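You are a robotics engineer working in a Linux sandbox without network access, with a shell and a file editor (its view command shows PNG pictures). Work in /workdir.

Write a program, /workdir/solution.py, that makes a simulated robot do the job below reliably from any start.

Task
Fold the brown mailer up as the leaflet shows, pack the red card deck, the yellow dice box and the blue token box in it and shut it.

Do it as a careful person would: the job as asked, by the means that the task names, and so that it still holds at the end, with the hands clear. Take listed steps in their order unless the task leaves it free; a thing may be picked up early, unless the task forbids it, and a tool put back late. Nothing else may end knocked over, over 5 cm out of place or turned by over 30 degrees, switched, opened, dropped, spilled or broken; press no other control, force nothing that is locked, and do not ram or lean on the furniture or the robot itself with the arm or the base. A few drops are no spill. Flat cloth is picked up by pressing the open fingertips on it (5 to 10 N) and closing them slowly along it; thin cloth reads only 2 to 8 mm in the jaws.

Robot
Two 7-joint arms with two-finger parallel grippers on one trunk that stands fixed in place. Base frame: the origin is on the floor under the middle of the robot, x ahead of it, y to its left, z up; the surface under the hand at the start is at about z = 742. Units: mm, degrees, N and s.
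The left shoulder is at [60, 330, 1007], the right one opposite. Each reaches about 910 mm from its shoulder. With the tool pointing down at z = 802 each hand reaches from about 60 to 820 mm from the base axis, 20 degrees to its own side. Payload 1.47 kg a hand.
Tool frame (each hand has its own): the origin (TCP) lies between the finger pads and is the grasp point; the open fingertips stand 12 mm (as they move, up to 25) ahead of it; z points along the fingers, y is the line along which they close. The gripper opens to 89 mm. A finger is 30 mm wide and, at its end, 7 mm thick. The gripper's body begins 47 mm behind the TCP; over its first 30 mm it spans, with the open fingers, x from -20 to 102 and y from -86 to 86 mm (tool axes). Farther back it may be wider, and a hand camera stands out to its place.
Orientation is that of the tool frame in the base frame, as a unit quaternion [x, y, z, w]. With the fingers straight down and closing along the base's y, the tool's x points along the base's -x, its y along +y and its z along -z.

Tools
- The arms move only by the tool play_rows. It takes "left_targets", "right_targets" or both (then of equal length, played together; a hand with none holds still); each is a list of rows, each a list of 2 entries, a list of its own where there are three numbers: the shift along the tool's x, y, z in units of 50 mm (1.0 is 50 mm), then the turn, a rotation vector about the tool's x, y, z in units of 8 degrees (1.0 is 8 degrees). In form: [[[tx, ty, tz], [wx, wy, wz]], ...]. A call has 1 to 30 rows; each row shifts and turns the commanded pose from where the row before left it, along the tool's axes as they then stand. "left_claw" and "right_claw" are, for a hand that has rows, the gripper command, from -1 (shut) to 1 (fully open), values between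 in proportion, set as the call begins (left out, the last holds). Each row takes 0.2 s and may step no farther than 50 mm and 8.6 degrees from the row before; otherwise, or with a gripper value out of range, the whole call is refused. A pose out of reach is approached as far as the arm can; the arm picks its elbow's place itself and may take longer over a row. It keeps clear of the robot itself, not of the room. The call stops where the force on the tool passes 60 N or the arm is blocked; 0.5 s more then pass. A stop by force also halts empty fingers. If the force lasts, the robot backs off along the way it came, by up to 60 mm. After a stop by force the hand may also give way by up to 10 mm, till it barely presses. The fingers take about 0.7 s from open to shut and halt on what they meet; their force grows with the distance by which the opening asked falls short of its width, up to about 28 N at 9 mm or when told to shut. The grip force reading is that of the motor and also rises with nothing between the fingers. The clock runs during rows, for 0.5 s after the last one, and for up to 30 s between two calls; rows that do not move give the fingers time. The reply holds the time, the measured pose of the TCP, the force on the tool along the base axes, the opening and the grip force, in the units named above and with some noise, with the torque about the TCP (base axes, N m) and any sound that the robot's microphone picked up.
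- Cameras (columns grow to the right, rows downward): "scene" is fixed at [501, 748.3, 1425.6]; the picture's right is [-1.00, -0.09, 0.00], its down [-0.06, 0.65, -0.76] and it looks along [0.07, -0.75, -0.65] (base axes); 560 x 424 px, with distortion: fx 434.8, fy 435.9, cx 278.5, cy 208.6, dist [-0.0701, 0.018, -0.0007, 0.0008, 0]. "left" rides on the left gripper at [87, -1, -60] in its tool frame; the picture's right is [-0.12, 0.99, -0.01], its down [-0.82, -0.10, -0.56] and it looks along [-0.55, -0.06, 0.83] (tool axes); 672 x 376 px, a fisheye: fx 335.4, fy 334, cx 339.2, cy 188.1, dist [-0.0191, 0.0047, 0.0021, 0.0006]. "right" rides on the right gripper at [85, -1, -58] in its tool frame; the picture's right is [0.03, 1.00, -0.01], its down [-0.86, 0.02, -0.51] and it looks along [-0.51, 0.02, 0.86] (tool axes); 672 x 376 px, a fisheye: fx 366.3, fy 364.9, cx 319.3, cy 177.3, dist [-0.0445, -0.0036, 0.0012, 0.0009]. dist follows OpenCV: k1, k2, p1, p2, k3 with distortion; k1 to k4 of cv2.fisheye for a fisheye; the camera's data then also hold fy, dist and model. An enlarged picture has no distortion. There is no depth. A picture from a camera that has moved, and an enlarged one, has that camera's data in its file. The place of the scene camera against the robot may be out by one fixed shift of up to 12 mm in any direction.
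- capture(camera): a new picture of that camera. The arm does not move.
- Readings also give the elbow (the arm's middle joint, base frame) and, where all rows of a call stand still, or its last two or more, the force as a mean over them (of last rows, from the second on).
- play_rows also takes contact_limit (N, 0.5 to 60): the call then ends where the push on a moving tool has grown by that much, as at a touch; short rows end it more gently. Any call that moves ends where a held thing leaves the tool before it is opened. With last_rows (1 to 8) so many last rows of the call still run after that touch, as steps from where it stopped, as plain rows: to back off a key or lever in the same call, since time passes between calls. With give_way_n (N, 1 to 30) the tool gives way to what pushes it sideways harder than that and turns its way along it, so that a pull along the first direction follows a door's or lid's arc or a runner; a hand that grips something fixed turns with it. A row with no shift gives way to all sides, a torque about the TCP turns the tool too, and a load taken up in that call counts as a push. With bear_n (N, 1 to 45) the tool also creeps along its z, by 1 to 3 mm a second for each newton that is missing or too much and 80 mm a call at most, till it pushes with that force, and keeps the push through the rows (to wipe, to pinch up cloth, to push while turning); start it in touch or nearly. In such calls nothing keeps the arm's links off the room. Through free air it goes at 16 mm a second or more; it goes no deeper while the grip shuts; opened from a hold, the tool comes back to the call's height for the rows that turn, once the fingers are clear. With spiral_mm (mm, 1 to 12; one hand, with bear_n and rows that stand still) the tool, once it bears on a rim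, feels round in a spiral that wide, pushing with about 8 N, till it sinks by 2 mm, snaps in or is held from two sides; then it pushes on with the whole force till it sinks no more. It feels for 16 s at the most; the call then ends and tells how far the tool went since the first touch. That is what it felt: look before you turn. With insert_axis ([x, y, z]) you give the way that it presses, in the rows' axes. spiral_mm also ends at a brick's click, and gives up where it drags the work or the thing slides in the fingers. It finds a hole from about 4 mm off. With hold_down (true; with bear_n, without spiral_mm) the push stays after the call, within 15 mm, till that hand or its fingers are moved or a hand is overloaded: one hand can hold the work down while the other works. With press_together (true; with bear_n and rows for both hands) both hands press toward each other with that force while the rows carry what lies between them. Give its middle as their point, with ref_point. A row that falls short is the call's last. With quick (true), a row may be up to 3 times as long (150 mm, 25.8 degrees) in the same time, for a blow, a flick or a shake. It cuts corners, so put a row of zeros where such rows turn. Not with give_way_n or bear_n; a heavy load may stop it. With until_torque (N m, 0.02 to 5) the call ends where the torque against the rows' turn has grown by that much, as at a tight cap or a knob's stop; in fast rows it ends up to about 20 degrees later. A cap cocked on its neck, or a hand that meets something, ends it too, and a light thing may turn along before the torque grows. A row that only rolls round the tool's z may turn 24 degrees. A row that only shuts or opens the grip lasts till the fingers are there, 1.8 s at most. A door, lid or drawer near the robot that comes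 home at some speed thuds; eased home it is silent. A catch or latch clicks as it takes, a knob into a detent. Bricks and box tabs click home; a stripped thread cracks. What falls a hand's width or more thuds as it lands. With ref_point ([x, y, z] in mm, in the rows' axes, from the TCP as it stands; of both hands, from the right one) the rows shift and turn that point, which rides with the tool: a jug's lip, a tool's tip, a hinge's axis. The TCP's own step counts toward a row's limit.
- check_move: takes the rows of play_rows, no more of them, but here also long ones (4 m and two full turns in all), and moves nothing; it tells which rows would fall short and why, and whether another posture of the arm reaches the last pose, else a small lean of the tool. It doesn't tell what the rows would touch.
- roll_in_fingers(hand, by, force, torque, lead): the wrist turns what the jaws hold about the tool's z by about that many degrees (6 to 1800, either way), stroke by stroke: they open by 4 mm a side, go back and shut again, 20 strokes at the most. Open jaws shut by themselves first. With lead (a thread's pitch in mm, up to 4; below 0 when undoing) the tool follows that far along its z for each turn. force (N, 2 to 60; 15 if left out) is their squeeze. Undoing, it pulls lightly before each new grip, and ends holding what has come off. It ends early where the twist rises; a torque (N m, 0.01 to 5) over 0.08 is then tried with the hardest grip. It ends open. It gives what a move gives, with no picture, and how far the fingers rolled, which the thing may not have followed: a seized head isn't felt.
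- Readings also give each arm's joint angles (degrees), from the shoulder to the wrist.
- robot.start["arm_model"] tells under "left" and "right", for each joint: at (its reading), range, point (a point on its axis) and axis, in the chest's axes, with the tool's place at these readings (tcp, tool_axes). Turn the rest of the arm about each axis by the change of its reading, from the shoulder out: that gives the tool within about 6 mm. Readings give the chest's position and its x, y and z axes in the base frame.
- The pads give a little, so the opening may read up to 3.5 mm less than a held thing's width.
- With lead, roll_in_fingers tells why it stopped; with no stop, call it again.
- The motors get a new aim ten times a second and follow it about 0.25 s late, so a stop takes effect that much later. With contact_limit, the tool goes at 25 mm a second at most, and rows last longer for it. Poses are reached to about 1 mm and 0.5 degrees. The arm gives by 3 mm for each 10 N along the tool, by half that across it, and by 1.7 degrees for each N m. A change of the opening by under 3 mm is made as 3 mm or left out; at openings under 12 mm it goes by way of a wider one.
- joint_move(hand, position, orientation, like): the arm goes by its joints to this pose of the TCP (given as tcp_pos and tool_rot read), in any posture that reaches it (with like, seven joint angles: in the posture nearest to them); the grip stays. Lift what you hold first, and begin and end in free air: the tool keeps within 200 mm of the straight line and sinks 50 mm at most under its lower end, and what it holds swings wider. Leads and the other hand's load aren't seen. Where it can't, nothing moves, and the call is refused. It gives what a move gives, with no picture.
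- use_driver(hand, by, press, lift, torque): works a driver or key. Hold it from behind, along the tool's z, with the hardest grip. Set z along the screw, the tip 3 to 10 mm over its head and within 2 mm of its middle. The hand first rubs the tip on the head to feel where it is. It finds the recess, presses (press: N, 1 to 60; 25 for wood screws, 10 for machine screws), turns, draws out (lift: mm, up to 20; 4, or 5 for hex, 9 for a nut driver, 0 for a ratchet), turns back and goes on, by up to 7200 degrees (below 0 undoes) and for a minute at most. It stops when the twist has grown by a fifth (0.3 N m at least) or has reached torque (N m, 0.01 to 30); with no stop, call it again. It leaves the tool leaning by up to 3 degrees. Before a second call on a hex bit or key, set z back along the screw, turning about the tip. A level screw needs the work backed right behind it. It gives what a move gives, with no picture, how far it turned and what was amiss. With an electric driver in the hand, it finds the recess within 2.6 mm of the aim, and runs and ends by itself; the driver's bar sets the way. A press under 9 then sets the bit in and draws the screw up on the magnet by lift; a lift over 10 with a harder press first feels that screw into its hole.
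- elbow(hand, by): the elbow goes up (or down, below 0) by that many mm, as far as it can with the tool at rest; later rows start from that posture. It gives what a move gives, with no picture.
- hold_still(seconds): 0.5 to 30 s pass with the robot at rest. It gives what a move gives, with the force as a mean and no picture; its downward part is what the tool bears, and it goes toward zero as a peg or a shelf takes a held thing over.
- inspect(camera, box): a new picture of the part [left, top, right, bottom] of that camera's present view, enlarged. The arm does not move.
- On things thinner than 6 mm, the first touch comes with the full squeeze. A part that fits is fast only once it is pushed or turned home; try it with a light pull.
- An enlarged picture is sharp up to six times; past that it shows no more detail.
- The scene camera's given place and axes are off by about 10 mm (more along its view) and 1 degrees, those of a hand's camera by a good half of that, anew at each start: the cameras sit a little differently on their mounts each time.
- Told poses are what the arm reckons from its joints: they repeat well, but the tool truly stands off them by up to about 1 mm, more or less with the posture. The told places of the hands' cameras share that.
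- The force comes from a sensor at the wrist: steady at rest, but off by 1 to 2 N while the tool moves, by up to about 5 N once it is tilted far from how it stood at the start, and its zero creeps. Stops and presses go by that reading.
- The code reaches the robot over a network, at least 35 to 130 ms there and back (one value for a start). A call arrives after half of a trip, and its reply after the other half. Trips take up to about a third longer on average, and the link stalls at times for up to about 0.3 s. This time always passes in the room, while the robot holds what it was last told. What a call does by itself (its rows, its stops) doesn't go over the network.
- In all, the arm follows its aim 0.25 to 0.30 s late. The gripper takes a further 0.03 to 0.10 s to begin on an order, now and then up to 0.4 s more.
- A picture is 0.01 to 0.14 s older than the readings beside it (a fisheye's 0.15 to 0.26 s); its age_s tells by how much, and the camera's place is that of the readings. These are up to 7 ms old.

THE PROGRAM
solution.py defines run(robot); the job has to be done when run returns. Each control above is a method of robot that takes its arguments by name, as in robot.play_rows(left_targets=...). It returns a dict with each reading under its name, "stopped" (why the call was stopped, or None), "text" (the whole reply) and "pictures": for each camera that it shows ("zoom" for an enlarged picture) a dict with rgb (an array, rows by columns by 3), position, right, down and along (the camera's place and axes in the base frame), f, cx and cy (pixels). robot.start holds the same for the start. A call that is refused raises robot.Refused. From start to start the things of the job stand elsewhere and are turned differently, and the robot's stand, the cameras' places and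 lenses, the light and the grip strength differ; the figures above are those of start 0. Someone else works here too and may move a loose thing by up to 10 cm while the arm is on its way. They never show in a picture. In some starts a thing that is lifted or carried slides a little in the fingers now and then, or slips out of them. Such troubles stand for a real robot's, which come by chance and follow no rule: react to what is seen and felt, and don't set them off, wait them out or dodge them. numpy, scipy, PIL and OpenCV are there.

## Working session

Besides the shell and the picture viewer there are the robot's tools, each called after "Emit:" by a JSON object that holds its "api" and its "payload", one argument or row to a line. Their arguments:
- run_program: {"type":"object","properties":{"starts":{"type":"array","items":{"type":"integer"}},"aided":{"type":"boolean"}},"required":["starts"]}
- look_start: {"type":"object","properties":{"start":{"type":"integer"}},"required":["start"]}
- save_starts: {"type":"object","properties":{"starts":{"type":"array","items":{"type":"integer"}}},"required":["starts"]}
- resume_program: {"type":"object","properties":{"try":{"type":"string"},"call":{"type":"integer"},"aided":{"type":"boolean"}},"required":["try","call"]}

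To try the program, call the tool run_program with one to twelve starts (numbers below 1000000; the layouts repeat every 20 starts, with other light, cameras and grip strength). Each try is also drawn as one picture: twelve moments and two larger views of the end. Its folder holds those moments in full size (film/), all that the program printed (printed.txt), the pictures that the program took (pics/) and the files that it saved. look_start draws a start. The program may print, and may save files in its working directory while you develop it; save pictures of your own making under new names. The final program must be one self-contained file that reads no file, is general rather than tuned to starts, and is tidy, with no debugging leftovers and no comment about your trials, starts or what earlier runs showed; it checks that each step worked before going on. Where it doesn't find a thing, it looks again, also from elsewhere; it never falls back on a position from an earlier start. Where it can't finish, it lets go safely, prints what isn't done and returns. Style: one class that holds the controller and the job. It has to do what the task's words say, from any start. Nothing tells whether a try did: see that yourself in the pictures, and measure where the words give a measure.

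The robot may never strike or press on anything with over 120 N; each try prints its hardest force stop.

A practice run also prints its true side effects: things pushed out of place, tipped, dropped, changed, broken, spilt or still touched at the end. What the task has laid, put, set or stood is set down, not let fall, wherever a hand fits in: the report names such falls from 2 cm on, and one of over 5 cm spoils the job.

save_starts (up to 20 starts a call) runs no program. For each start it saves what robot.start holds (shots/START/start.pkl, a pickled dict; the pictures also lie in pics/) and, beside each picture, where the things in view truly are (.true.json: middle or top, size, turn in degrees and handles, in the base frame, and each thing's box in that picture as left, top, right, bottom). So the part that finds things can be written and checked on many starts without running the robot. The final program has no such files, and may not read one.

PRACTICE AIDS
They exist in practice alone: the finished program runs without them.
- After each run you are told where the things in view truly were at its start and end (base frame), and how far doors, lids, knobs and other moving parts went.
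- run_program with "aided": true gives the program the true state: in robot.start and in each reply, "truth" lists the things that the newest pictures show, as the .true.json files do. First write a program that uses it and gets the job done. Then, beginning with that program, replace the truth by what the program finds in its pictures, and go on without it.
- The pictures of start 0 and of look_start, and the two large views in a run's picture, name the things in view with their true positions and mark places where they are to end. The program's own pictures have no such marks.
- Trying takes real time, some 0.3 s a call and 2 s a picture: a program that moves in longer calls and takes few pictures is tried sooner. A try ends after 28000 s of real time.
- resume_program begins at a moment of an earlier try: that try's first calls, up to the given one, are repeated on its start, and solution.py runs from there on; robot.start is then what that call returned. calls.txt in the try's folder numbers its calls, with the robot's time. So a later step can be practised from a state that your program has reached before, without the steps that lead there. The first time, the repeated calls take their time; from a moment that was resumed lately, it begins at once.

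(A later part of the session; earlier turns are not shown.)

```bash
cd /workdir && sed -n 1,420p job.py
```

```text
    # ---- getting ready

    def survey(self):
        """Measure the table, the blank and the cameras' mounting errors."""
        views = [self.view(camera, self.robot.start['pictures']) for camera in ('scene', 'left', 'right')]
        self.scene = views[0]
        if not self.find_blank(views):
            self.state.update(x=500.0, y=0.0, turn=0.0)
        self.go({hand: self.pose(hand) for hand in NAME}, dict.fromkeys(NAME, 0))
        sizes = {**PLACE, 'L': 20, 'W': 12, 'H': 8}
        mounts = {(camera, n): slack for camera in ('scene', 'left', 'right')
                  for n, slack in {0: 7, 1: 7, 2: 7, 3: 0.8, 4: 0.8, 5: 0.8, 'halo': 1}.items()}
        for _ in range(4):
            self.state.update(dict.fromkeys(mounts, 0.0))
            self.rest(LEFT, RIGHT)
            views = self.pictures(LEFT, RIGHT)
            middle = np.clip(self.origin[1], -140, 140)
            for hand in NAME:
                for p, R in ((V(560, middle + hand * 110, 270), lean(hand, -hand * Y, out=30)),
                             (V(620, middle + hand * 90, 280), lean(hand, X, near=20))):
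                    self.travel(hand, self.local(p + self.table * Z, R))
                    self.wait(0.5)
                    views.append(self.capture(NAME[hand]))
                self.rest(hand)
            if not self.find_blank(views):
                continue
            self.fit(views, {**sizes, **mounts, 'table': 10}, (16, 16, 12, 8, 5))
            hand = LEFT if self.origin[1] > 0 else RIGHT
            R = self.axes.T @ aim(-Z, -X - hand * 0.5 * Y)
            self.approach(hand, [(110 * Z, R), (25 * Z, R)], 0)
            if self.go({hand: (-15 * Z, R)}, step=2, contact_limit=3):
                continue
            self.state['table'] += self.tip(hand)[2] - 2.35
            self.move({hand: (110 * Z, R)})
            views += self.pictures(hand)
            self.rest(hand)
            self.fit(views, {**sizes, **mounts}, (12, 8, 5, 3, 3))
            shares = [self.fit(part, {'x': 0.01}, (3,)) for part in (views[:3], views[3:-2], views[-2:])]
            self.rep_look(views, min(shares))
            if min(shares) > 0.8:
                self.home = self.origin
                self.find_edge(views)
                return
        raise RuntimeError('the flat mailer was not found')

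    def edge_place(self):
        """The place (x, y, turn) at which the front wall juts over the table's edge."""
        x, a = self.edge
        y = np.clip(self.home[1], -170, 140)
        return V(x - tan(a) * y + (self.W / 2 + self.H - 50) / cos(a), y, a)

    def sweep_place(self):
        """The place at which the left hand reaches the far end of the lid."""
        x, y, a = self.edge_place()
        x = max(x - 25, 450)
        return V(x, y, max(a, np.interp(x, [470, 520], [5, 15])))

    def side_place(self, hand):
        """The place that gives this hand room to work on its side."""
        x, a = self.edge
        y = -hand * np.clip(70 - hand * self.home[1], -30, 200)
        return V(max(490, x - tan(a) * y + abs(tan(a)) * self.L / 2 + self.W / 2 + 20), y, 0)

    def ear_place(self, hand):
        return self.side_place(hand) if hand == self.sides()[0] else (self.side_place(hand) + self.pack_place()) / 2

    def pack_place(self):
        """The place at which the mailer is packed and shut."""
        return V(max(self.side_place(hand)[0] for hand in NAME), np.clip(self.home[1], -70, 110), 0)

    def sides(self):
        return (RIGHT, LEFT) if self.home[1] > -100 else (LEFT, RIGHT)

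    def place(self):
        return V(*[self.state[name] for name in PLACE])

    def stands_at(self, place):
        return np.abs((self.place() - place) / (15, 15, 4)).max() < 1

    def room_needed(self):
        """What the steps still to come sweep of the table, as (outlines in the mailer's frame, from, to)."""
        L, W, H = self.L, self.W, self.H
        if self.walled:
            return [([oblong(-W, W / 2 + 55, -L / 2 - H - 40, L / 2 + H + 40)], self.place(), self.pack_place())]
        first, before = map(self.ear_place, self.sides())
        reach = L / 2 + 2 * H + 10
        room = [([oblong(-W, W / 2 + 70, -L / 2 - H - 50, L / 2 + H + 50)], self.pack_place(), self.pack_place()),
                ([oblong(-W / 2, W / 2, -reach, reach)], self.sweep_place(), before),
                ([oblong(-W / 2, W / 2, -reach, reach)], before, first)]
        for hand in NAME:
            work = [oblong(-W / 2, W / 2, 0, hand * reach), oblong(-25, 15, 0, hand * (reach + 45)),
                    oblong(-W / 2 - 80, W / 2 + 80, -hand * L / 2, hand * (L / 2 + 100))]
            room.append((work, first, self.side_place(hand)))
        if self.angle('back wall') < 45:
            flat = [panel[3] for panel in blank(L, W, H).values()]
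            sweeper = oblong(1.5 * W + H, 1.5 * W + H + 65, 0, L / 2 + 45)
            notches = oblong(-1, 1, -1, 1) * V(W / 2 + 20, L / 2 + 0.455 * W + 33, 0)
            room += [(flat + [notches], self.place(), self.edge_place()), (flat, self.edge_place(), self.sweep_place()),
                     ([sweeper], self.sweep_place(), self.sweep_place())]
        return room

    def better_spot(self, name):
        """Where to slide a thing that is in the way, hemmed in or out of reach; None if it lies well."""
        grid = table_grid(self.table, 5.0)

        def distances(outlines):
            image = np.ones(grid.shape[:2], np.uint8)
            for outline in outlines:
                cv2.fillPoly(image, [np.round((outline - grid[0, 0])[:, 1::-1] / 5).astype(np.int32)], 0)
            image = 5 * cv2.distanceTransform(image, cv2.DIST_L2, 5).clip(0, 100)
            return lambda points: sample(image, (points - grid[0, 0])[..., 1::-1] / 5)

        def reach(points):
            side = np.sign(here[1] if self.walled else points[..., 1])  # no arm crosses behind the upright lid
            return np.hypot(points[..., 0] - SHOULDER[0], side * points[..., 1] - SHOULDER[1])

        rim = self.rims(name)[0] @ self.corners(self.state, name)[1]
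        here, across = rim.mean(0), turn(Z, self.state[name, 'turn']) @ Y
        others = {n: self.corners(self.state, n)[1] for n in self.unpacked() if n != name}
        from_room = distances([outline @ turn(Z, a).T + V(x, y, 0) for outlines, start, end in self.room_needed()
                               for x, y, a in np.linspace(start, end, 12) for outline in outlines])
        from_later = distances([others[n] for n in self.unpacked()[self.unpacked().index(name) + 1:]])
        fingers = here + np.outer((1, -1), across) * (self.state[name, 'W'] / 2 + 14)
        if from_room(rim).min() > 8 and 300 < reach(here) < 688 and from_later(fingers).min() > 18:
            return None
        from_things = distances([*others.values()] + [c @ self.axes.T + self.origin for c, _ in folded(self.state).values()])
        length = np.linalg.norm(grid - here, axis=2)
        scraping = np.mean([(54 - from_things(here + f * (grid - here))).clip(0) for f in np.linspace(0, 1, 20)], 0)
        from_edge = grid[..., 0] + tan(self.edge[1]) * grid[..., 1] - self.edge[0]
        faults = (3 * (72 - from_room(grid)), 120 - distances(others.values())(grid), scraping * length / 10,
                  340 - reach(grid), (3 if self.walled else 0.8) * (reach(grid) - 660), 3 * (65 - from_edge),
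                  np.linalg.norm(grid - self.home, axis=2) - 370)
        cost = length + 20 * np.clip(faults, 0, None).sum(0)
        spot = grid[np.unravel_index(cost.argmin(), cost.shape)]
        return spot if np.linalg.norm(spot - here) > 12 else None

    def find_items(self):
        """Look for the things that are not packed yet, if need be from more places."""
        views = self.look()[:2] + [self.capture('scene')]
        for view in views:  # the mailer may hide them
            view['free'] *= 1 - self.outline(view, self.state, self.rims())[0] * view[MAILER]
        missing = [name for name in self.unpacked() if not self.find_item(views, name)]
        for hand, y in ((RIGHT, -100), (LEFT, 100), (RIGHT, -280), (LEFT, 280)):
            if missing:  # from over the lid, the camera sees both behind it and into the mailer
                p = V(min(self.origin[0] + self.W / 2, 620), np.clip(self.origin[1], -70, 110) + y, self.table + 330)
                self.travel(hand, self.local(p, lean(hand, -hand * Y, out=20)))
                self.wait(0.5)
                views = [self.capture(NAME[hand])]
                self.rest(hand)
                missing = [name for name in missing if not self.find_item(views, name)]
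        self.rep_items()
        if missing:
            raise RuntimeError(f'the {missing[0]} was not found')

    def unpacked(self):
        return [name for name in ITEMS if name not in self.packed]

    def item(self, name):
        """The middle of a thing's underside and its long axis, in the mailer's frame."""
        p = V(self.state[name, 'x'], self.state[name, 'y'], self.table + self.state[name, 'floor'])
        p, R = self.local(p, turn(Z, self.state[name, 'turn']))
        return p, R[:, 0]

    def above(self, hand, p):
        """A place over a point from which the hand travels clear of the upright lid."""
        away = self.from_shoulder(hand, p)
        return V(*p[:2], 290 if self.walled else 150) - unit(away) * np.interp(np.linalg.norm(away), [500, 700], [0, 80])

    def still_there(self, hand, name):
        """Measure a thing again from close above. False if it is not where it was seen."""
        before = self.item(name)[0]
        self.wait(0.5)
        found = self.find_item([self.capture(NAME[hand])], name)
        self.rep_items(name, found)
        return found and np.linalg.norm(self.item(name)[0] - before) < 25

    def slide(self, name, spot, newtons):
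        """Draw a thing over the table under the fingertips."""
        p, goal = self.item(name)[0], self.axes.T @ (spot - self.origin)
        hand = LEFT if self.state[name, 'y'] + spot[1] > 0 else RIGHT
        away = self.from_shoulder(hand, p)
        tilt = np.interp(np.linalg.norm(away), [620, 880], [0, 48])
        R = turn(np.cross(away, Z), tilt) @ aim(-Z, turn(Z, hand * (20 if self.walled else -70)) @ away)
        top = (self.state[name, 'H'] + stand_off(Z, R)) * Z
        self.approach(hand, [(self.above(hand, p), R), (p + 100 * Z, R)], 0, [(p + top, R), (goal + top, R)])
        if self.still_there(hand, name):
            self.move({hand: (self.item(name)[0] + top + 3 * Z, R)})
            self.bear(hand, newtons)
            self.rep('on item', hand)
            self.go({hand: (goal + self.pose(hand)[0][2] * Z, R)}, step=12, still=2, bear_n=newtons, insert_axis=(R.T @ -Z).tolist())
            self.rep('slid', hand)
            self.sync(hand)
        self.move({hand: [self.shifted(hand, 30 * Z), (self.above(hand, self.pose(hand)[0]), R)]})
        self.rest(hand)

    def make_room(self):
        """Find the things to pack, and slide those aside that lie badly."""
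        for _ in range(7):
            self.find_items()
            for name in self.unpacked():
                x, y, _ = np.abs(self.item(name)[0])
                if self.walled and x < self.W / 2 and y < self.L / 2:  # it slipped from the fingers over the mailer
                    if y > self.L / 2 - 65:
                        self.slide(name, self.origin, 3.5)
                    self.packed.append(name)
            spots = {name: self.better_spot(name) for name in self.unpacked()}
            spots = {name: spot for name, spot in spots.items() if spot is not None}
            if not spots:
                return
            name = max(spots, key=lambda n: np.linalg.norm(self.item(n)[0]))
            self.rep(f'slide {name} to {spots[name]}')
            self.slide(name, spots[name], 7)

    # ---- holding the mailer

    def pin(self, hand, x, y, R, newtons=22, travel=True):
        """Hold the card down under the shut fingertips."""
        path = [(V(x, y, z + 1.5 + stand_off(Z, R)), R) for z in (120, self.H + 20, 20, 10, 3)]
        if travel:
            self.travel(hand, path[0], path[-1:])
        self.move({hand: path[1:]}, {hand: 0})
        self.bear(hand, newtons)
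        if self.moved():
            raise RuntimeError('the mailer is not where it was to be held')

    def front_grip(self, hand):
        """The pose for pinching the front wall: near this hand's end, or in the middle once its wing is folded."""
        y, out = self.L / 2 - 55, 30 if self.angle('back wall') > 45 else 18
        if self.angle(f'{NAME[hand]} lid wing') > 45:
            y, out = 10, 14
        return V(-self.W / 2, hand * y, self.H - 22), lean(hand, -hand * Y, out=out)

    def holds(self, hand):
        """Whether the hand has the front wall in its fingers, at the right place."""
        in_place = np.abs(self.tip(hand) - self.front_grip(hand)[0]).max() < 14
        return self.holder == hand and 1 < self.read(hand, 'opening') < 8 and in_place

    def hold_front(self, hand):
        """Pinch the front wall from above."""
        def astride():
            rock, crease = turn(Y, self.angle('base')), self.W / 2 * X
            return crease + rock @ (grip[0] - crease - self.H * cos(self.angle('front wall')) / 2 * X), rock @ grip[1]

        grip = self.front_grip(hand)
        for _ in range(4):
            self.free_hands()
            p, R = astride()
            self.travel(hand, (p - 90 * R[:, 2] - 35 * X, R), [grip])
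            if self.moved():
                continue
            p, R = astride()
            self.move({hand: [(p - 50 * R[:, 2], R), (p - 30 * R[:, 2], R)]}, {hand: 40})
            if self.go({hand: (p, R)}, step=8, contact_limit=8):
                self.go({hand: [(p, R), grip]}, {hand: 0}, still=2)
                self.state.update({'base': 0, 'front wall': 90})
            self.holder = hand
            self.rep('pinched', hand)
            if self.holds(hand):
                return
        raise RuntimeError('the front wall could not be taken hold of')

    def let_go(self, opening=20):
        hand, self.holder = self.holder, None
        self.grip(hand, opening)
        p, R = self.shifted(hand, -42 * self.pose(hand)[1][:, 2])
        self.move({hand: [(p, R), (p + V(-30, hand * 20, 30), R)]})

    def free_hands(self):
        if self.holder:
            self.let_go()
        self.rest(LEFT, RIGHT)

    def bring(self, hand, place):
        """Take the mailer by its front wall to a place, and keep hold of it."""
        for _ in range(4):
            if not self.holds(hand):
                self.hold_front(hand)
            elif self.stands_at(place):
                return
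            pose = self.pose(hand)
            self.state.update(zip(PLACE, place))
            self.move({hand: pose, -hand: self.rest_pose(-hand)}, step=15)
            self.look()
        raise RuntimeError('the mailer does not follow the hand')

    def set_down(self):
        """Leave the mailer between the hands."""
        for _ in range(4):
            if not self.holder and self.stands_at(self.pack_place()):
                return
            self.bring(self.holder or (LEFT if self.state['turn'] < 0 else RIGHT), self.pack_place())
            self.free_hands()
            self.look()
        raise RuntimeError('the mailer does not stay where it is put')

    # ---- the front and back walls

    def push_to_edge(self):
        """Push the flat blank, a hand in a notch on either side, till its front wall juts over the table's edge."""
        def notch(hand, gap, z, f=0.0):
            end = -np.sign((turn(Z, -spin / 2) @ shift)[0] - hand * np.radians(spin) * y)
            R = turn(Z, f * spin)
            return f * shift + R @ V(end * (x + gap), hand * (y + gap), z), R @ aim(-Z, -hand * Y)

        x, y = self.W / 2 + 8.3, self.L / 2 + 0.455 * self.W + 14
        for _ in range(5):
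            off = self.edge_place() - self.place()
            shift, spin = self.axes.T @ V(*off[:2], 0), off[2]
            if abs(shift[0]) < 7 and abs(shift[1]) < 30 and abs(spin) < 3:
                return
            for hand in NAME:
                self.travel(hand, notch(hand, 6, 150), [notch(hand, 6, 0), notch(hand, 0, 0, 1)])
            if not self.moved():
                self.move({h: [notch(h, 6, z) for z in (25, 8, 0)] for h in NAME}, dict.fromkeys(NAME, 0))
                self.rep('landed', LEFT, RIGHT)
                self.move({h: [notch(h, 0, 0, f) for f in span(0, 1, 0.2)] for h in NAME}, step=10)
                self.rep('dragged', LEFT, RIGHT)
                self.move({h: [notch(h, 6, z, 1) for z in (2, 20, 110)] for h in NAME})
                self.state.update(zip(PLACE, self.edge_place()))
            self.rest(LEFT, RIGHT)
            self.look()
        raise RuntimeError('the blank could not be pushed to the edge of the table')

    def overfold(self, hand, arc, start, newtons):
        """Push a long wall over, press it down as far as it goes, and let the crease set."""
        self.go({hand: [arc(hand, a) for a in span(start, 150, 7)]})
        self.rep('150', hand, -hand)
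        self.bear(hand, newtons, arc(hand, 160)[0] - arc(hand, 155)[0])
        self.wait(5)
        self.rep('far', hand, -hand)

    def front_arc(self, hand, a):
        """The fingers pushing the front wall, which stands at this angle."""
        R = lean(hand, -hand * Y, out=20, near=25)
        up = np.interp(a, [60, 70], [16, 0])
        along, normal = V(-cos(a), 0, sin(a)), V(-sin(a), 0, -cos(a))
        p = V(-self.W / 2, hand * 30, 1.5) + (self.H - 16 + up) * along
        if up:
            return p + 1.5 * normal + R @ V(0, hand * 7, up), R
        return p + stand_off(normal, R) * normal, R

    def front_wall(self, newtons):
        start = max(self.angle('front wall') - 25, 0)
        if not start:
            self.push_to_edge()
        hand = RIGHT if self.origin[1] > 35 else LEFT  # the one that is not cramped by its shoulder
        self.pin(-hand, self.H - self.W / 2 + 18, -hand * 45, lean(-hand, X, out=15), 28)
        p, R = self.front_arc(hand, start)
        self.approach(hand, [(p + V(-14, hand * 20, 110), R), (p + V(-14, 0, 70), R), (p + V(-14, 0, -6), R)], 0,
                      [self.front_arc(hand, a) for a in (80, 155)], 60)
        self.go({hand: [(p - 6 * Z, R)] + [self.front_arc(hand, a) for a in span(start, 80, 6)]})
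        self.rep('80', hand, -hand)
        self.overfold(hand, self.front_arc, 87, newtons)
        self.go({hand: [self.front_arc(hand, a) for a in span(151, 75, 10)]})
        self.state.update({'front wall': 93, 'left front ear': -44, 'right front ear': -44})
        self.move({hand: self.shifted(hand, V(-20, hand * 10, 100)), -hand: self.shifted(-hand, 130 * Z)})
        self.rest(LEFT, RIGHT)
        self.look('front wall', 'left front ear', 'right front ear')

    def lid_arc(self, hand, a):
        """The fingers under the tuck flap, lifting it with the lid and the back wall to this angle."""
        r = self.H + self.W + 32
        off = 8 + 24 * max(cos(a), 0) + 6 * max(-cos(a), 0)
        p = V(self.W / 2 + r * cos(a) + off * sin(a), hand * (self.L / 2 - 38), max(17, 1.5 + r * sin(a) - off * cos(a)))
        swing, out = np.interp(a, [20, 125], [10, -20]), np.interp(a, [20, 125], [60, 50])
        return p, turn(Z, hand * swing) @ lean(hand, -hand * Y, out=out)

    def back_arc(self, hand, a):
        """The fingers pushing the back wall, which stands at this angle."""
        R = lean(hand, -hand * Y, out=25, near=-8)
        along, normal = V(cos(a), 0, sin(a)), V(sin(a), 0, -cos(a))
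        return V(self.W / 2, hand * 20, 1.5) + (self.H - 16) * along + stand_off(normal, R) * normal, R

    def start_back_wall(self):
        """Lift the blank to get a finger under the lid, and break the back wall's crease with the base held."""
        self.bring(RIGHT, self.sweep_place())
        p, R = held = self.pose(RIGHT)
        q, Q = self.lid_arc(LEFT, 0)
        roll = turn(X, 15)
        self.travel(LEFT, (q + V(-20, 45, 140), Q), [self.lid_arc(LEFT, a) for a in (0, 60, 128)] + [self.back_arc(LEFT, 150)], 45)
        self.move({RIGHT: (roll @ p + 55 * Z, roll @ R), LEFT: [(q + V(0, 50, 100), Q), (q + 45 * Y, Q)]}, {LEFT: 0}, step=25)
        self.rep('tilted', RIGHT)
        self.move({LEFT: (q, Q)}, step=20)
        self.go({RIGHT: held}, step=5, contact_limit=15)
        self.let_go(60)
        self.state.update({'back wall': max(self.angle('back wall'), 8), 'lid': 5})
        self.pin(RIGHT, 2, -30, lean(RIGHT, Y, out=20), travel=False)
        self.rep('pinned', RIGHT)
        self.go({LEFT: [self.lid_arc(LEFT, a) for a in span(10, 66, 6)]}, still=10)
        self.rep('66', LEFT)
        self.go({LEFT: [self.lid_arc(LEFT, a) for a in span(60, 32, 8)]})
        self.state['back wall'] = 31
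        self.move({RIGHT: self.shifted(RIGHT, (self.H + 20) * Z)})

    def back_wall(self, newtons):
        if self.angle('back wall') < 40:
            self.start_back_wall()
        else:
            p, R = self.lid_arc(LEFT, 30)
            self.approach(LEFT, [(p + V(0, 70, 60), R), (p + 60 * Y, R), (p, R)], 0, [self.lid_arc(LEFT, 128)], 45)
        self.pin(RIGHT, 15, -(self.L / 2 + 2 * self.H - 25), lean(RIGHT, X, out=15))
        self.go({LEFT: [self.lid_arc(LEFT, a) for a in span(35, 128, 7)]}, still=2)
        self.rep('128', LEFT)
        self.go({LEFT: self.back_arc(LEFT, 112)}, step=20)
        self.overfold(LEFT, self.back_arc, 118, newtons)
        self.go({LEFT: [self.back_arc(LEFT, a) for a in span(151, 112, 8)]})
        self.go({LEFT: [self.lid_arc(LEFT, a) for a in span(115, 75, 8)]}, step=25)
        self.state.update({'back wall': 86, 'left back ear': -35, 'right back ear': -35})
        self.move({LEFT: self.shifted(LEFT, V(0, 110, 50)), RIGHT: self.shifted(RIGHT, V(-20, -20, 130))})
        self.rest(LEFT, RIGHT)
        self.look('back wall', 'left back ear', 'right back ear', other={'back wall': 24, 'left back ear': 0, 'right back ear': 0})

    def long_wall(self, name, fold, upright):
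        """Fold the front or the back wall, harder each time, till it stays up."""
        for newtons in (32, 42, 45):
            if self.angle(name) < upright:
                self.make_room()
                fold(newtons)
        if self.angle(name) < upright - 10:
            raise RuntimeError(f'the {name} does not stand')
```

```bash
cd /workdir && sed -n 420,810p job.py
```

```text
            raise RuntimeError(f'the {name} does not stand')

    # ---- the ears and the side walls

    def ear_arc(self, hand, end, a):
        """The fingers pushing an ear, which stands at this angle; the camera stays outside the lid's wing."""
        R = turn(Z, hand * end * np.interp(a, [60, 140], [0, 8])) @ lean(hand, -hand * Y, out=72 if end > 0 else 52)
        along, normal = hand * cos(a) * Y - end * sin(a) * X, end * cos(a) * X + hand * sin(a) * Y
        edge = V(end * self.W / 2 + 5.5 * (end > 0), hand * (self.L / 2 - 3.3), 27) + 0.45 * self.W * along
        if a < 0:  # bent backwards, it is drawn round by its free edge
            return edge + V(end * 9, -hand * 16, 0), R
        return edge - 16 * along + stand_off(normal, R) * normal, R

    def ear(self, hand, end):
        """Push an ear in far enough for it to spring back to a right angle."""
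        arc = [self.ear_arc(hand, end, a) for a in span(-60, 157, 9)]
        p, R = arc[0]
        way = (V(45, hand * 25, 200), V(30, hand * 10, 30), 4 * X) if end > 0 else (V(0, hand * 20, 130), V(-8, 0, 70), -8 * X)
        self.approach(hand, [(p + by, R) for by in way], 0, arc[::8], 15)
        self.go({hand: arc})
        self.wait(5)
        self.rep('far', hand)
        self.state[f'{NAME[hand]} {END[end]} ear'] = 88
        self.go({hand: [self.ear_arc(hand, end, a) for a in span(157, 70, 15)]})
        self.move({hand: [(V(-20, hand * (self.L / 2 + 45), z), R) for z in (50, 145)]})

    def ears(self, hand):
        names = {end: f'{NAME[hand]} {END[end]} ear' for end in (1, -1)}
        for _ in range(3):
            self.bring(-hand, self.ear_place(hand))
            for end, name in names.items():
                if self.angle(name) < 76:
                    self.ear(hand, end)
            self.rest(hand)
            self.look(*names.values())
            if min(map(self.angle, names.values())) >= 76:
                return
        raise RuntimeError(f'the {NAME[hand]} ears do not stay folded')

    def side_arc(self, hand, a):
        """The fingers under the side wall's free edge, with the wall at this angle."""
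        roll = np.interp(a, [35, 80], [50, 0])
        R = lean(hand, -cos(roll) * X - hand * sin(roll) * Y, out=np.interp(a, [35, 85], [45, 0]))
        up = np.interp(a, [30, 45], [20, 0])
        r = 2 * self.H - 14 + up
        p = V(-5, hand * (self.L / 2 + r * cos(a) + 1.5 * sin(a)), 1.5 + r * sin(a) - 1.5 * cos(a))
        return p + up * R[:, 2] + hand * (7 * cos(roll) + 12 * sin(roll)) * np.cross(X, R[:, 2]), R

    def raise_side(self, hand):
        """Lift the mailer to get a finger under the side wall, and break its crease."""
        p, R = self.side_arc(hand, 14)
        held = self.pose(-hand)
        self.travel(hand, (p + V(0, hand * 20, 110), R), [(p + hand * 30 * Y, R), self.side_arc(hand, 85)])
        self.move({hand: [(p + V(0, hand * 30, 60), R), (p + hand * 30 * Y, R)], -hand: self.shifted(-hand, 55 * Z)},
                  {hand: 0}, step=25)
        self.move({hand: (p, R)})
        self.go({-hand: held}, step=5, contact_limit=12)
        self.rep('down', hand, -hand)
        self.go({hand: [self.side_arc(hand, a) for a in span(18, 85, 6)]}, still=2)
        self.rep('85', hand)
        self.go({hand: [self.side_arc(hand, a) for a in span(85, 38, 8)]})
        self.state[f'{NAME[hand]} outer wall'] = 44
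        self.move({hand: [self.shifted(hand, V(0, hand * 30, 25)), self.shifted(hand, V(0, hand * 25, 90))]})

    def wing_grip(self, hand):
        """The pose for pinching the lid's spread wing from the side."""
        R = turn(Y, -self.lid()) @ turn(Z, hand * self.angle(f'{NAME[hand]} lid wing'))
        hinge = V(self.W / 2 + self.H * cos(self.angle('back wall')), hand * (self.L / 2 - 11.5), self.H + 1.5)
        return hinge + R @ V(0, hand * 28, 0.55 * self.W), R @ lean(hand, -hand * Y, out=68)

    def square(self, hand):
        """By the wing, set the back wall upright, so that its ear sits low, and the wing out of the side wall's way."""
        wing = f'{NAME[hand]} lid wing'
        p, R = self.wing_grip(hand)
        self.approach(hand, [(p + V(-10, hand * 85, 70), R), (p + V(0, hand * 55, 15), R), (p, R)], 60, swivel=20)
        self.state.update({'back wall': 92, 'lid': -4, wing: -5})
        p, R = self.wing_grip(hand)
        self.go({hand: (p, R)}, {hand: 16}, step=10, still=2)
        self.go({hand: (p, R)}, {hand: 0}, still=5)
        self.rep('squared', hand)
        self.grip(hand, 24)
        self.state.update({'back wall': 90, 'lid': -1, wing: -1})
        self.move({hand: [(p + V(0, hand * 50, 15), R), (p + V(0, hand * 65, 40), R), (p + V(-30, hand * 75, 90), R)]})
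        self.rep('left', hand)

    def roll_arc(self, hand, b, opening, fallen=0.0):
        """The open fingers astride the side wall, the inner one having turned the inner wall by this angle."""
        r, top = self.H - np.interp(b, [0, 90, 130, 155], [13, 17, 17, 14]), min(0.85 * b, 99)
        inboard = 6.7 * sin(top) + r * sin(b) - 1.5 * cos(b)
        z = self.H + 6.7 * cos(top) + r * cos(b) + 1.5 * sin(b) - setback(opening)
        R = turn(X, -hand * fallen)
        return V(-5, hand * self.L / 2, 1.5) + R @ V(0, hand * (opening / 2 - inboard), z), R @ aim(-Z, -X)

    def straddle(self, hand):
        """Stand the side wall up and get the fingers astride it, with the inner wall turned over the ears."""
        outer, top, inner = (self.angle(f'{NAME[hand]} {part}') for part in SIDE)
        wide = self.H - 1
        last = self.roll_arc(hand, 155, 30)
        if top + inner > 45:  # it has been rolled before and has sprung open
            arc = [self.roll_arc(hand, 108, wide, fallen) for fallen in span(90 - outer, 0, 8)]
            p, R = arc[0]
            self.approach(hand, [(p + V(0, hand * 40, 130), R), (p - 40 * R[:, 2], R)], wide, [arc[0], last], 45)
        else:
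            p, R = self.side_arc(hand, 38)
            self.approach(hand, [(p + V(0, hand * 25, 90), R), (p + hand * 35 * Y, R)], 0, [self.side_arc(hand, 85), last])
            self.go({hand: [self.side_arc(hand, a) for a in span(38, 85, 8)]})
            self.move({hand: self.roll_arc(hand, -25, wide)}, {hand: wide})
            arc = [self.roll_arc(hand, b, wide) for b in span(-10, 108, 9)]
        self.go({hand: arc})
        self.rep('astride', hand)

    def pinch_home(self, hand):
        """Turn the inner wall down and pinch it against the outer one. True if the jaws close on the three layers."""
        for b in (118, 130, 142, 154):
            opening = (self.H - 16) * sin(b) + 13
            self.go({hand: self.roll_arc(hand, b, opening)}, {hand: opening}, still=1)
        self.rep('b154', hand)
        for opening, outward in ((22, -8), (0, -3), (0, 6), (0, 11), (0, 15)):  # a pull outward helps the tabs along
            self.go({hand: (V(-5, hand * (self.L / 2 + outward), self.H - 47), aim(-Z, -X))}, {hand: opening}, step=8, still=3)
            self.rep(f'o{opening} {outward}', hand)
            if self.read(hand, 'opening') < 11.5 or self.read(hand, 'opening') > 34:
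                break
        self.go({hand: (V(-5, hand * (self.L / 2 - 3), self.H - 47), aim(-Z, -X))}, step=8, still=2)
        return self.read(hand, 'opening') < 12

    def roll(self, hand):
        """Roll the inner wall over the ears and press its tabs into their slots."""
        self.straddle(hand)
        for _ in range(3):
            if self.pinch_home(hand):
                break
        self.grip(hand, 30)
        self.move({hand: self.shifted(hand, 70 * Z)})
        self.rep('off', hand)
        self.grip(hand, 0)
        self.move({hand: (V(-2, hand * (self.L / 2 - 6), self.H + 8), aim(-Z, -X))})
        self.bear(hand, 15)
        self.wait(2)
        self.rep('seated', hand)
        self.state.update({f'{NAME[hand]} {part}': 90 for part in SIDE})
        self.move({hand: self.shifted(hand, V(-30, hand * 10, 70))})

    def side_wall(self, hand):
        parts = [f'{NAME[hand]} {part}' for part in SIDE]
        for _ in range(4):
            self.bring(-hand, self.side_place(hand))
            in_the_way = self.angle('back wall') > 85  # the wing is, as the side wall comes up
            if in_the_way:
                self.square(hand)
            if self.angle(parts[0]) < 25:
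                self.raise_side(hand)
            if not in_the_way:
                self.square(hand)
            self.look(parts[0], 'back wall')
            if self.holds(-hand) and self.angle(parts[0]) >= 25 and self.angle('back wall') > 85:
                self.roll(hand)
                self.rest(hand)
                self.look(*parts, other=dict(zip(parts, (51, 55, 50))))
                if self.angle(parts[0]) > 80:
                    self.locked += [*parts, 'front wall', 'back wall', f'{NAME[hand]} front ear', f'{NAME[hand]} back ear']
                    self.state.update(dict.fromkeys(self.locked[1:], 90))
                    return
        raise RuntimeError(f'the {NAME[hand]} side wall does not lock')

    # ---- packing

    def pack(self, name):
        """Lay one thing on the stack in the middle of the mailer."""
        for _ in range(6):
            self.make_room()
            if not self.stands_at(self.pack_place()):
                self.set_down()
            elif name not in self.packed:
                hand = LEFT if self.state[name, 'y'] > 0 else RIGHT
                if self.take(hand, name):
                    self.lay_in(hand, name)
                self.move({hand: (self.above(hand, self.tip(hand)), self.pose(hand)[1])}, {hand: 0})
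                self.rest(hand)
            if name in self.packed:
                return
        raise RuntimeError(f'the {name} could not be packed')

    def take(self, hand, name):
        """Grip a thing by its long sides. True if it is in the fingers."""
        def merit(poses):
            balls = gripper_balls(89)
            x, y, _ = (poses[2][0] + (balls[:, :3] - TIP) @ poses[2][1].T).T
            from_lid = np.hypot(x - self.W / 2, (np.abs(y) - self.L / 2 - self.H + 20).clip(0)) - balls[:, 3]
            return self.plan(hand, poses)[0] + min(from_lid.min() - 30, 0)

        def path(camera):
            p, along = self.item(name)
            p, R = p + (5 - setback(self.state[name, 'W'])) * Z, aim(-Z, along * np.sign(along @ camera)) @ turn(Y, -pitch)
            return [(self.above(hand, p), R), (p + 85 * Z, R), (p, R), *self.carry_path(hand, p, R)]

        away = self.from_shoulder(hand, self.item(name)[0])
        pitch = np.interp(np.linalg.norm(away), [640, 690], [6, 0])  # keeps the wrist off the upright lid
        for _ in range(2):
            way = max((path(sign * self.item(name)[1]) for sign in (1, -1)), key=merit)
            self.approach(hand, way[:2], 89, way[2:])
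            if not self.still_there(hand, name):
                return False
            p, R = path(way[0][1][:, 0])[2]
            if R[:, 0] @ way[0][1][:, 0] > cos(20):
                break
            self.move({hand: way[0]})
        width = self.state[name, 'W']
        self.move({hand: [(p + 80 * Z, R), (p + 25 * Z, R)]}, {hand: width + 24})
        if self.go({hand: (p, R)}, step=6, contact_limit=6):
            self.go({hand: (p, R)}, {hand: width - 8}, still=3)
            self.rep('grasp', hand)
            if self.grips(hand, name):
                return True
            self.grip(hand, width + 20)
        self.move({hand: self.shifted(hand, 50 * Z)})
        return False

    def carry_path(self, hand, p, R):
        """From a grasp low over the table round the lid's wing to the mailer's side, and over the side wall."""
        low, high, wide = p[2] + 28, p[2] + self.H + 10, self.H + 135
        spin = np.degrees(np.arctan2(-hand * R[1, 0], -R[0, 0]))
        spin = (spin + 45) % 360 - 45  # the camera swings to the front by way of the inner side
        way = ((p[0], hand * p[1] - self.L / 2, low, 0), (p[0], max(wide, hand * p[1] - self.L / 2), low, 0),
               (-25, wide, low, 0.6), (-25, 90, low, 0.85), (-25, 45, high, 0.92), (-20, -self.L / 2, high, 1),
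               (0, -self.L / 2, high, 1))
        return [(V(x, hand * (self.L / 2 + y), z), turn(Z, -hand * spin * f) @ R) for x, y, z, f in way]

    def grips(self, hand, name):
        return -6 < self.read(hand, 'opening') - self.state[name, 'W'] < 5

    def lower(self, hand, name, z):
        """Let the thing, gripped at height z, down onto the stack, against the back wall. True if it got there."""
        tcp, R = self.read(hand, 'tcp_pos'), self.pose(hand)[1]
        self.state.update(zip([(name, n) for n in (*PLACE, 'floor')], (*tcp[:2], self.state['turn'], self.tip(hand)[2] - z)))
        share = self.fit([self.capture(NAME[hand])], {(name, 'x'): 8, (name, 'y'): 2, (name, 'floor'): 2}, (30, 20, 10, 5), name)
        self.rep_items(name, share)
        slid = np.clip(self.item(name)[0][0] - self.tip(hand)[0], -15, 15) if share > 0.1 else 0.0
        z += 3 + sum(self.state[n, 'H'] for n in self.packed)
        x = self.W / 2 - max(1 + self.state[name, 'L'] / 2, 47)
        entered = self.go({hand: [(V(-slid, 0, h), R) for h in (self.tip(hand)[2], z + 9)]}, step=5, contact_limit=5)
        if not entered and self.tip(hand)[2] > z + 16:
            self.rep('caught', hand)
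            return False
        self.go({hand: (V(x - slid, 0, self.tip(hand)[2] + 1), R)}, step=5)
        self.go({hand: (V(x - slid, 0, z - 12), R)}, step=4, contact_limit=5)
        self.rep('set', hand)
        return self.grips(hand, name)

    def lay_in(self, hand, name):
        """Carry the gripped thing into the mailer; if it cannot be set down there, it goes back to where it lay."""
        p, R = self.pose(hand)
        path, before = self.carry_path(hand, p, R), self.state
        self.carrying = True
        over = self.go({hand: path}, still=2)
        for _ in range(3):
            if not over or not self.grips(hand, name) or self.moved():
                break
            if self.lower(hand, name, p[2]):
                self.packed.append(name)
                break
            over = self.go({hand: path[-1]}, step=15, still=2)
        if name not in self.packed and self.grips(hand, name):
            self.state = before
            if over:
                self.go({hand: path[::-1]})
            self.go({hand: self.shifted(hand, (p[2] - 2 - self.tip(hand)[2]) * Z)}, step=5, contact_limit=5)
        self.carrying = False
        self.grip(hand, self.state[name, 'W'] + 8)
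        self.move({hand: self.shifted(hand, (self.H + 15) * Z)})

    # ---- the lid

    def lid(self):
        """How far the lid leans forward from upright."""
        return self.angle('back wall') + self.angle('lid') - 90

    def wing_arc(self, hand, b, opening):
        """The open fingers astride the upright lid's edge, the near one having turned the wing by this angle."""
        r, R = 41, turn(Y, -self.lid())
        hinge = V(self.W / 2 + self.H * cos(self.angle('back wall')), 0, self.H + 1.5)
        x = -r * sin(b) + 1.5 * cos(b) + opening / 2
        y = self.L / 2 - 11.5 + r * cos(b) + 1.5 * sin(b) - setback(opening) + 2
        return hinge + R @ V(x, hand * y, 0.47 * self.W), R @ lean(hand, -hand * Y, out=68)

    def wing(self, hand):
        name = f'{NAME[hand]} lid wing'
        for _ in range(3):
            if self.angle(name) > 80:
                return
            self.bring(-hand, self.side_place(hand))
            p, R = self.wing_arc(hand, -35, 54)
            self.approach(hand, [(p + V(-10, hand * 65, 70), R), (p + hand * 45 * Y, R), (p, R)], 54,
                          [self.wing_arc(hand, 162, 16)], 20)
            self.go({hand: [self.wing_arc(hand, b, 54) for b in span(-20, 115, 10)]}, still=2)
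            self.rep('b115', hand)
            for b, opening in ((132, 36), (148, 26), (162, 16)):
                self.go({hand: self.wing_arc(hand, b, opening)}, {hand: opening}, still=1)
            self.wait(5)
            self.rep('b162', hand)
            p, R = self.wing_arc(hand, 80, 54)
            self.go({hand: [self.wing_arc(hand, b, 54) for b in (135, 120, 100)] + [(p, R)]}, {hand: 54})
            self.state[name] = 94
            self.move({hand: (p + hand * 50 * Y, R)})
            self.move({hand: (p + V(0, hand * 80, 70), R)}, {hand: 0})
            self.rest(hand)
            self.look(name)
        raise RuntimeError(f'the {name} does not stay folded')

    def steady(self, hand):
        """Bear on the top of the side wall, clear of the wing."""
        R = lean(hand, X, out=52)
        p = V(-5, hand * (self.L / 2 - 6), self.H + 9)
        self.approach(hand, [(p + V(-20, hand * 70, 90), R), (p + V(-10, hand * 40, 30), R), (p + 5 * Z, R)], 0)
        self.bear(hand, 22)
        self.rep('steady', hand)
        if self.moved():
            raise RuntimeError('the mailer is not where it was to be held')

    def flap_pose(self, lid, flap):
        """The left hand holding the tuck flap by its side edge, at these angles of lid and flap."""
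        along = turn(Y, -lid - flap) @ Z
        p = V(self.W / 2, self.L / 2 - 31, self.H + 1.5) + (self.W - 4.5) * turn(Y, -lid) @ Z + 22 * along
        return p, aim(-Y, -along)

    def crease_flap(self):
        p, R = self.flap_pose(self.lid(), self.angle('tuck flap'))
        self.approach(LEFT, [(p + V(0, 90, 40), R), (p + 60 * Y, R), (p, R)], 60, [self.flap_pose(40, 82)], 50)
        self.go({LEFT: (p, R)}, {LEFT: 0}, still=3)
        self.rep('pinched', LEFT)
        self.go({LEFT: [self.flap_pose(*angles) for angles in ((5, 20), (10, 40), (15, 55), (20, 70), (30, 78), (40, 82))]})
        self.wait(4)
        self.rep('creased', LEFT, RIGHT)
        self.go({LEFT: [self.flap_pose(*angles) for angles in ((34, 70), (28, 58), (22, 47))]}, still=1)
        self.grip(LEFT, 20)
        self.state.update({'lid': 112 - self.angle('back wall'), 'tuck flap': 47})
        self.move({LEFT: self.shifted(LEFT, 45 * Y)})
        self.rep('out', LEFT)

    def roof_pose(self, lid, flap):
        """The left hand's open fingers astride the flap's crease: one pushes the flap, the other follows the lid."""
        up, along = turn(Y, -lid) @ Z, turn(Y, -lid - flap) @ Z
        ridge = V(self.W / 2, self.L / 2 - 45, self.H + 1.5) + (self.W - 4.5) * up
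        front = ridge + 38 * along + 1.5 * np.cross(Y, along)
        gap = (ridge - front) @ np.cross(Y, up) + 3.5
        across = (gap * np.cross(Y, up) - np.sqrt(STRIDE ** 2 - gap ** 2) * up) / STRIDE
        R = aim(-Y, np.cross(across, Y))
        return front + across * STRIDE / 2 + 15 * R[:, 0], R

    def shut_arc(self, a):
        """The left hand's rear finger on the lid, which stands at this angle."""
        up = turn(Y, -a) @ Z
        rear = V(self.W / 2, self.L / 2 - 45, self.H + 1.5) + (self.W - 48) * up + 1.5 * np.cross(Y, up)
        return rear + V(-STRIDE / 2, 0, 15), aim(-Y, Z)

    def tuck(self):
        """Bend the flap under, lead it in behind the front wall and press the lid home."""
        apex = 2 * np.degrees(np.arcsin((self.H - 6) / 2 / (self.W - 4.5)))
        entry = V(90 - apex, 90 + apex / 2)  # lid and flap as the flap's edge just passes the front wall
        start = V(self.lid(), self.angle('tuck flap') + 5)
        led = [entry + by for by in ((-20, -4), (-14, 5), (-8, 12), (-3, 12), (2, 11), (8, 7)) if entry[0] + by[0] > start[0]]
        path = [self.roof_pose(*angles) for angles in [*span(start, led[0], 10), *led[1:]]] if led else []
        path += [self.shut_arc(a) for a in span(max(start[0], entry[0] + 13), 87, 3)]
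        p, R = path[0]
        self.approach(LEFT, [(p + 35 * R[:, 0] + 70 * Y, R), (p + 35 * R[:, 0], R)], STRIDE, path[::4], 50)
        self.go({LEFT: path}, still=2, step=6)
        self.rep('87', LEFT, RIGHT)
        for newtons in (16, 26, 36):
            self.bear(LEFT, newtons)
            self.wait(4)
            self.rep('pressed', LEFT, RIGHT)
            self.sync(LEFT)
            if self.tip(LEFT)[2] < self.shut_arc(87)[0][2]:
                break
        self.state.update({'lid': 88, 'tuck flap': 90, 'left lid wing': 90, 'right lid wing': 90})
        self.move({LEFT: self.shifted(LEFT, 110 * Z), RIGHT: self.shifted(RIGHT, V(0, -30, 90))}, step=20)
        self.grip(LEFT, 0)
        self.rest(LEFT, RIGHT)
        self.look('lid', 'tuck flap', other={'lid': 48, 'tuck flap': 62})

    def shut(self):
        if self.angle('tuck flap') < 35:
            self.set_down()
        for _ in range(3):
            self.steady(RIGHT)
            if self.angle('tuck flap') < 35:
                self.crease_flap()
            self.tuck()
            if self.lid() > 85:
                return
        raise RuntimeError('the lid does not stay shut')
```

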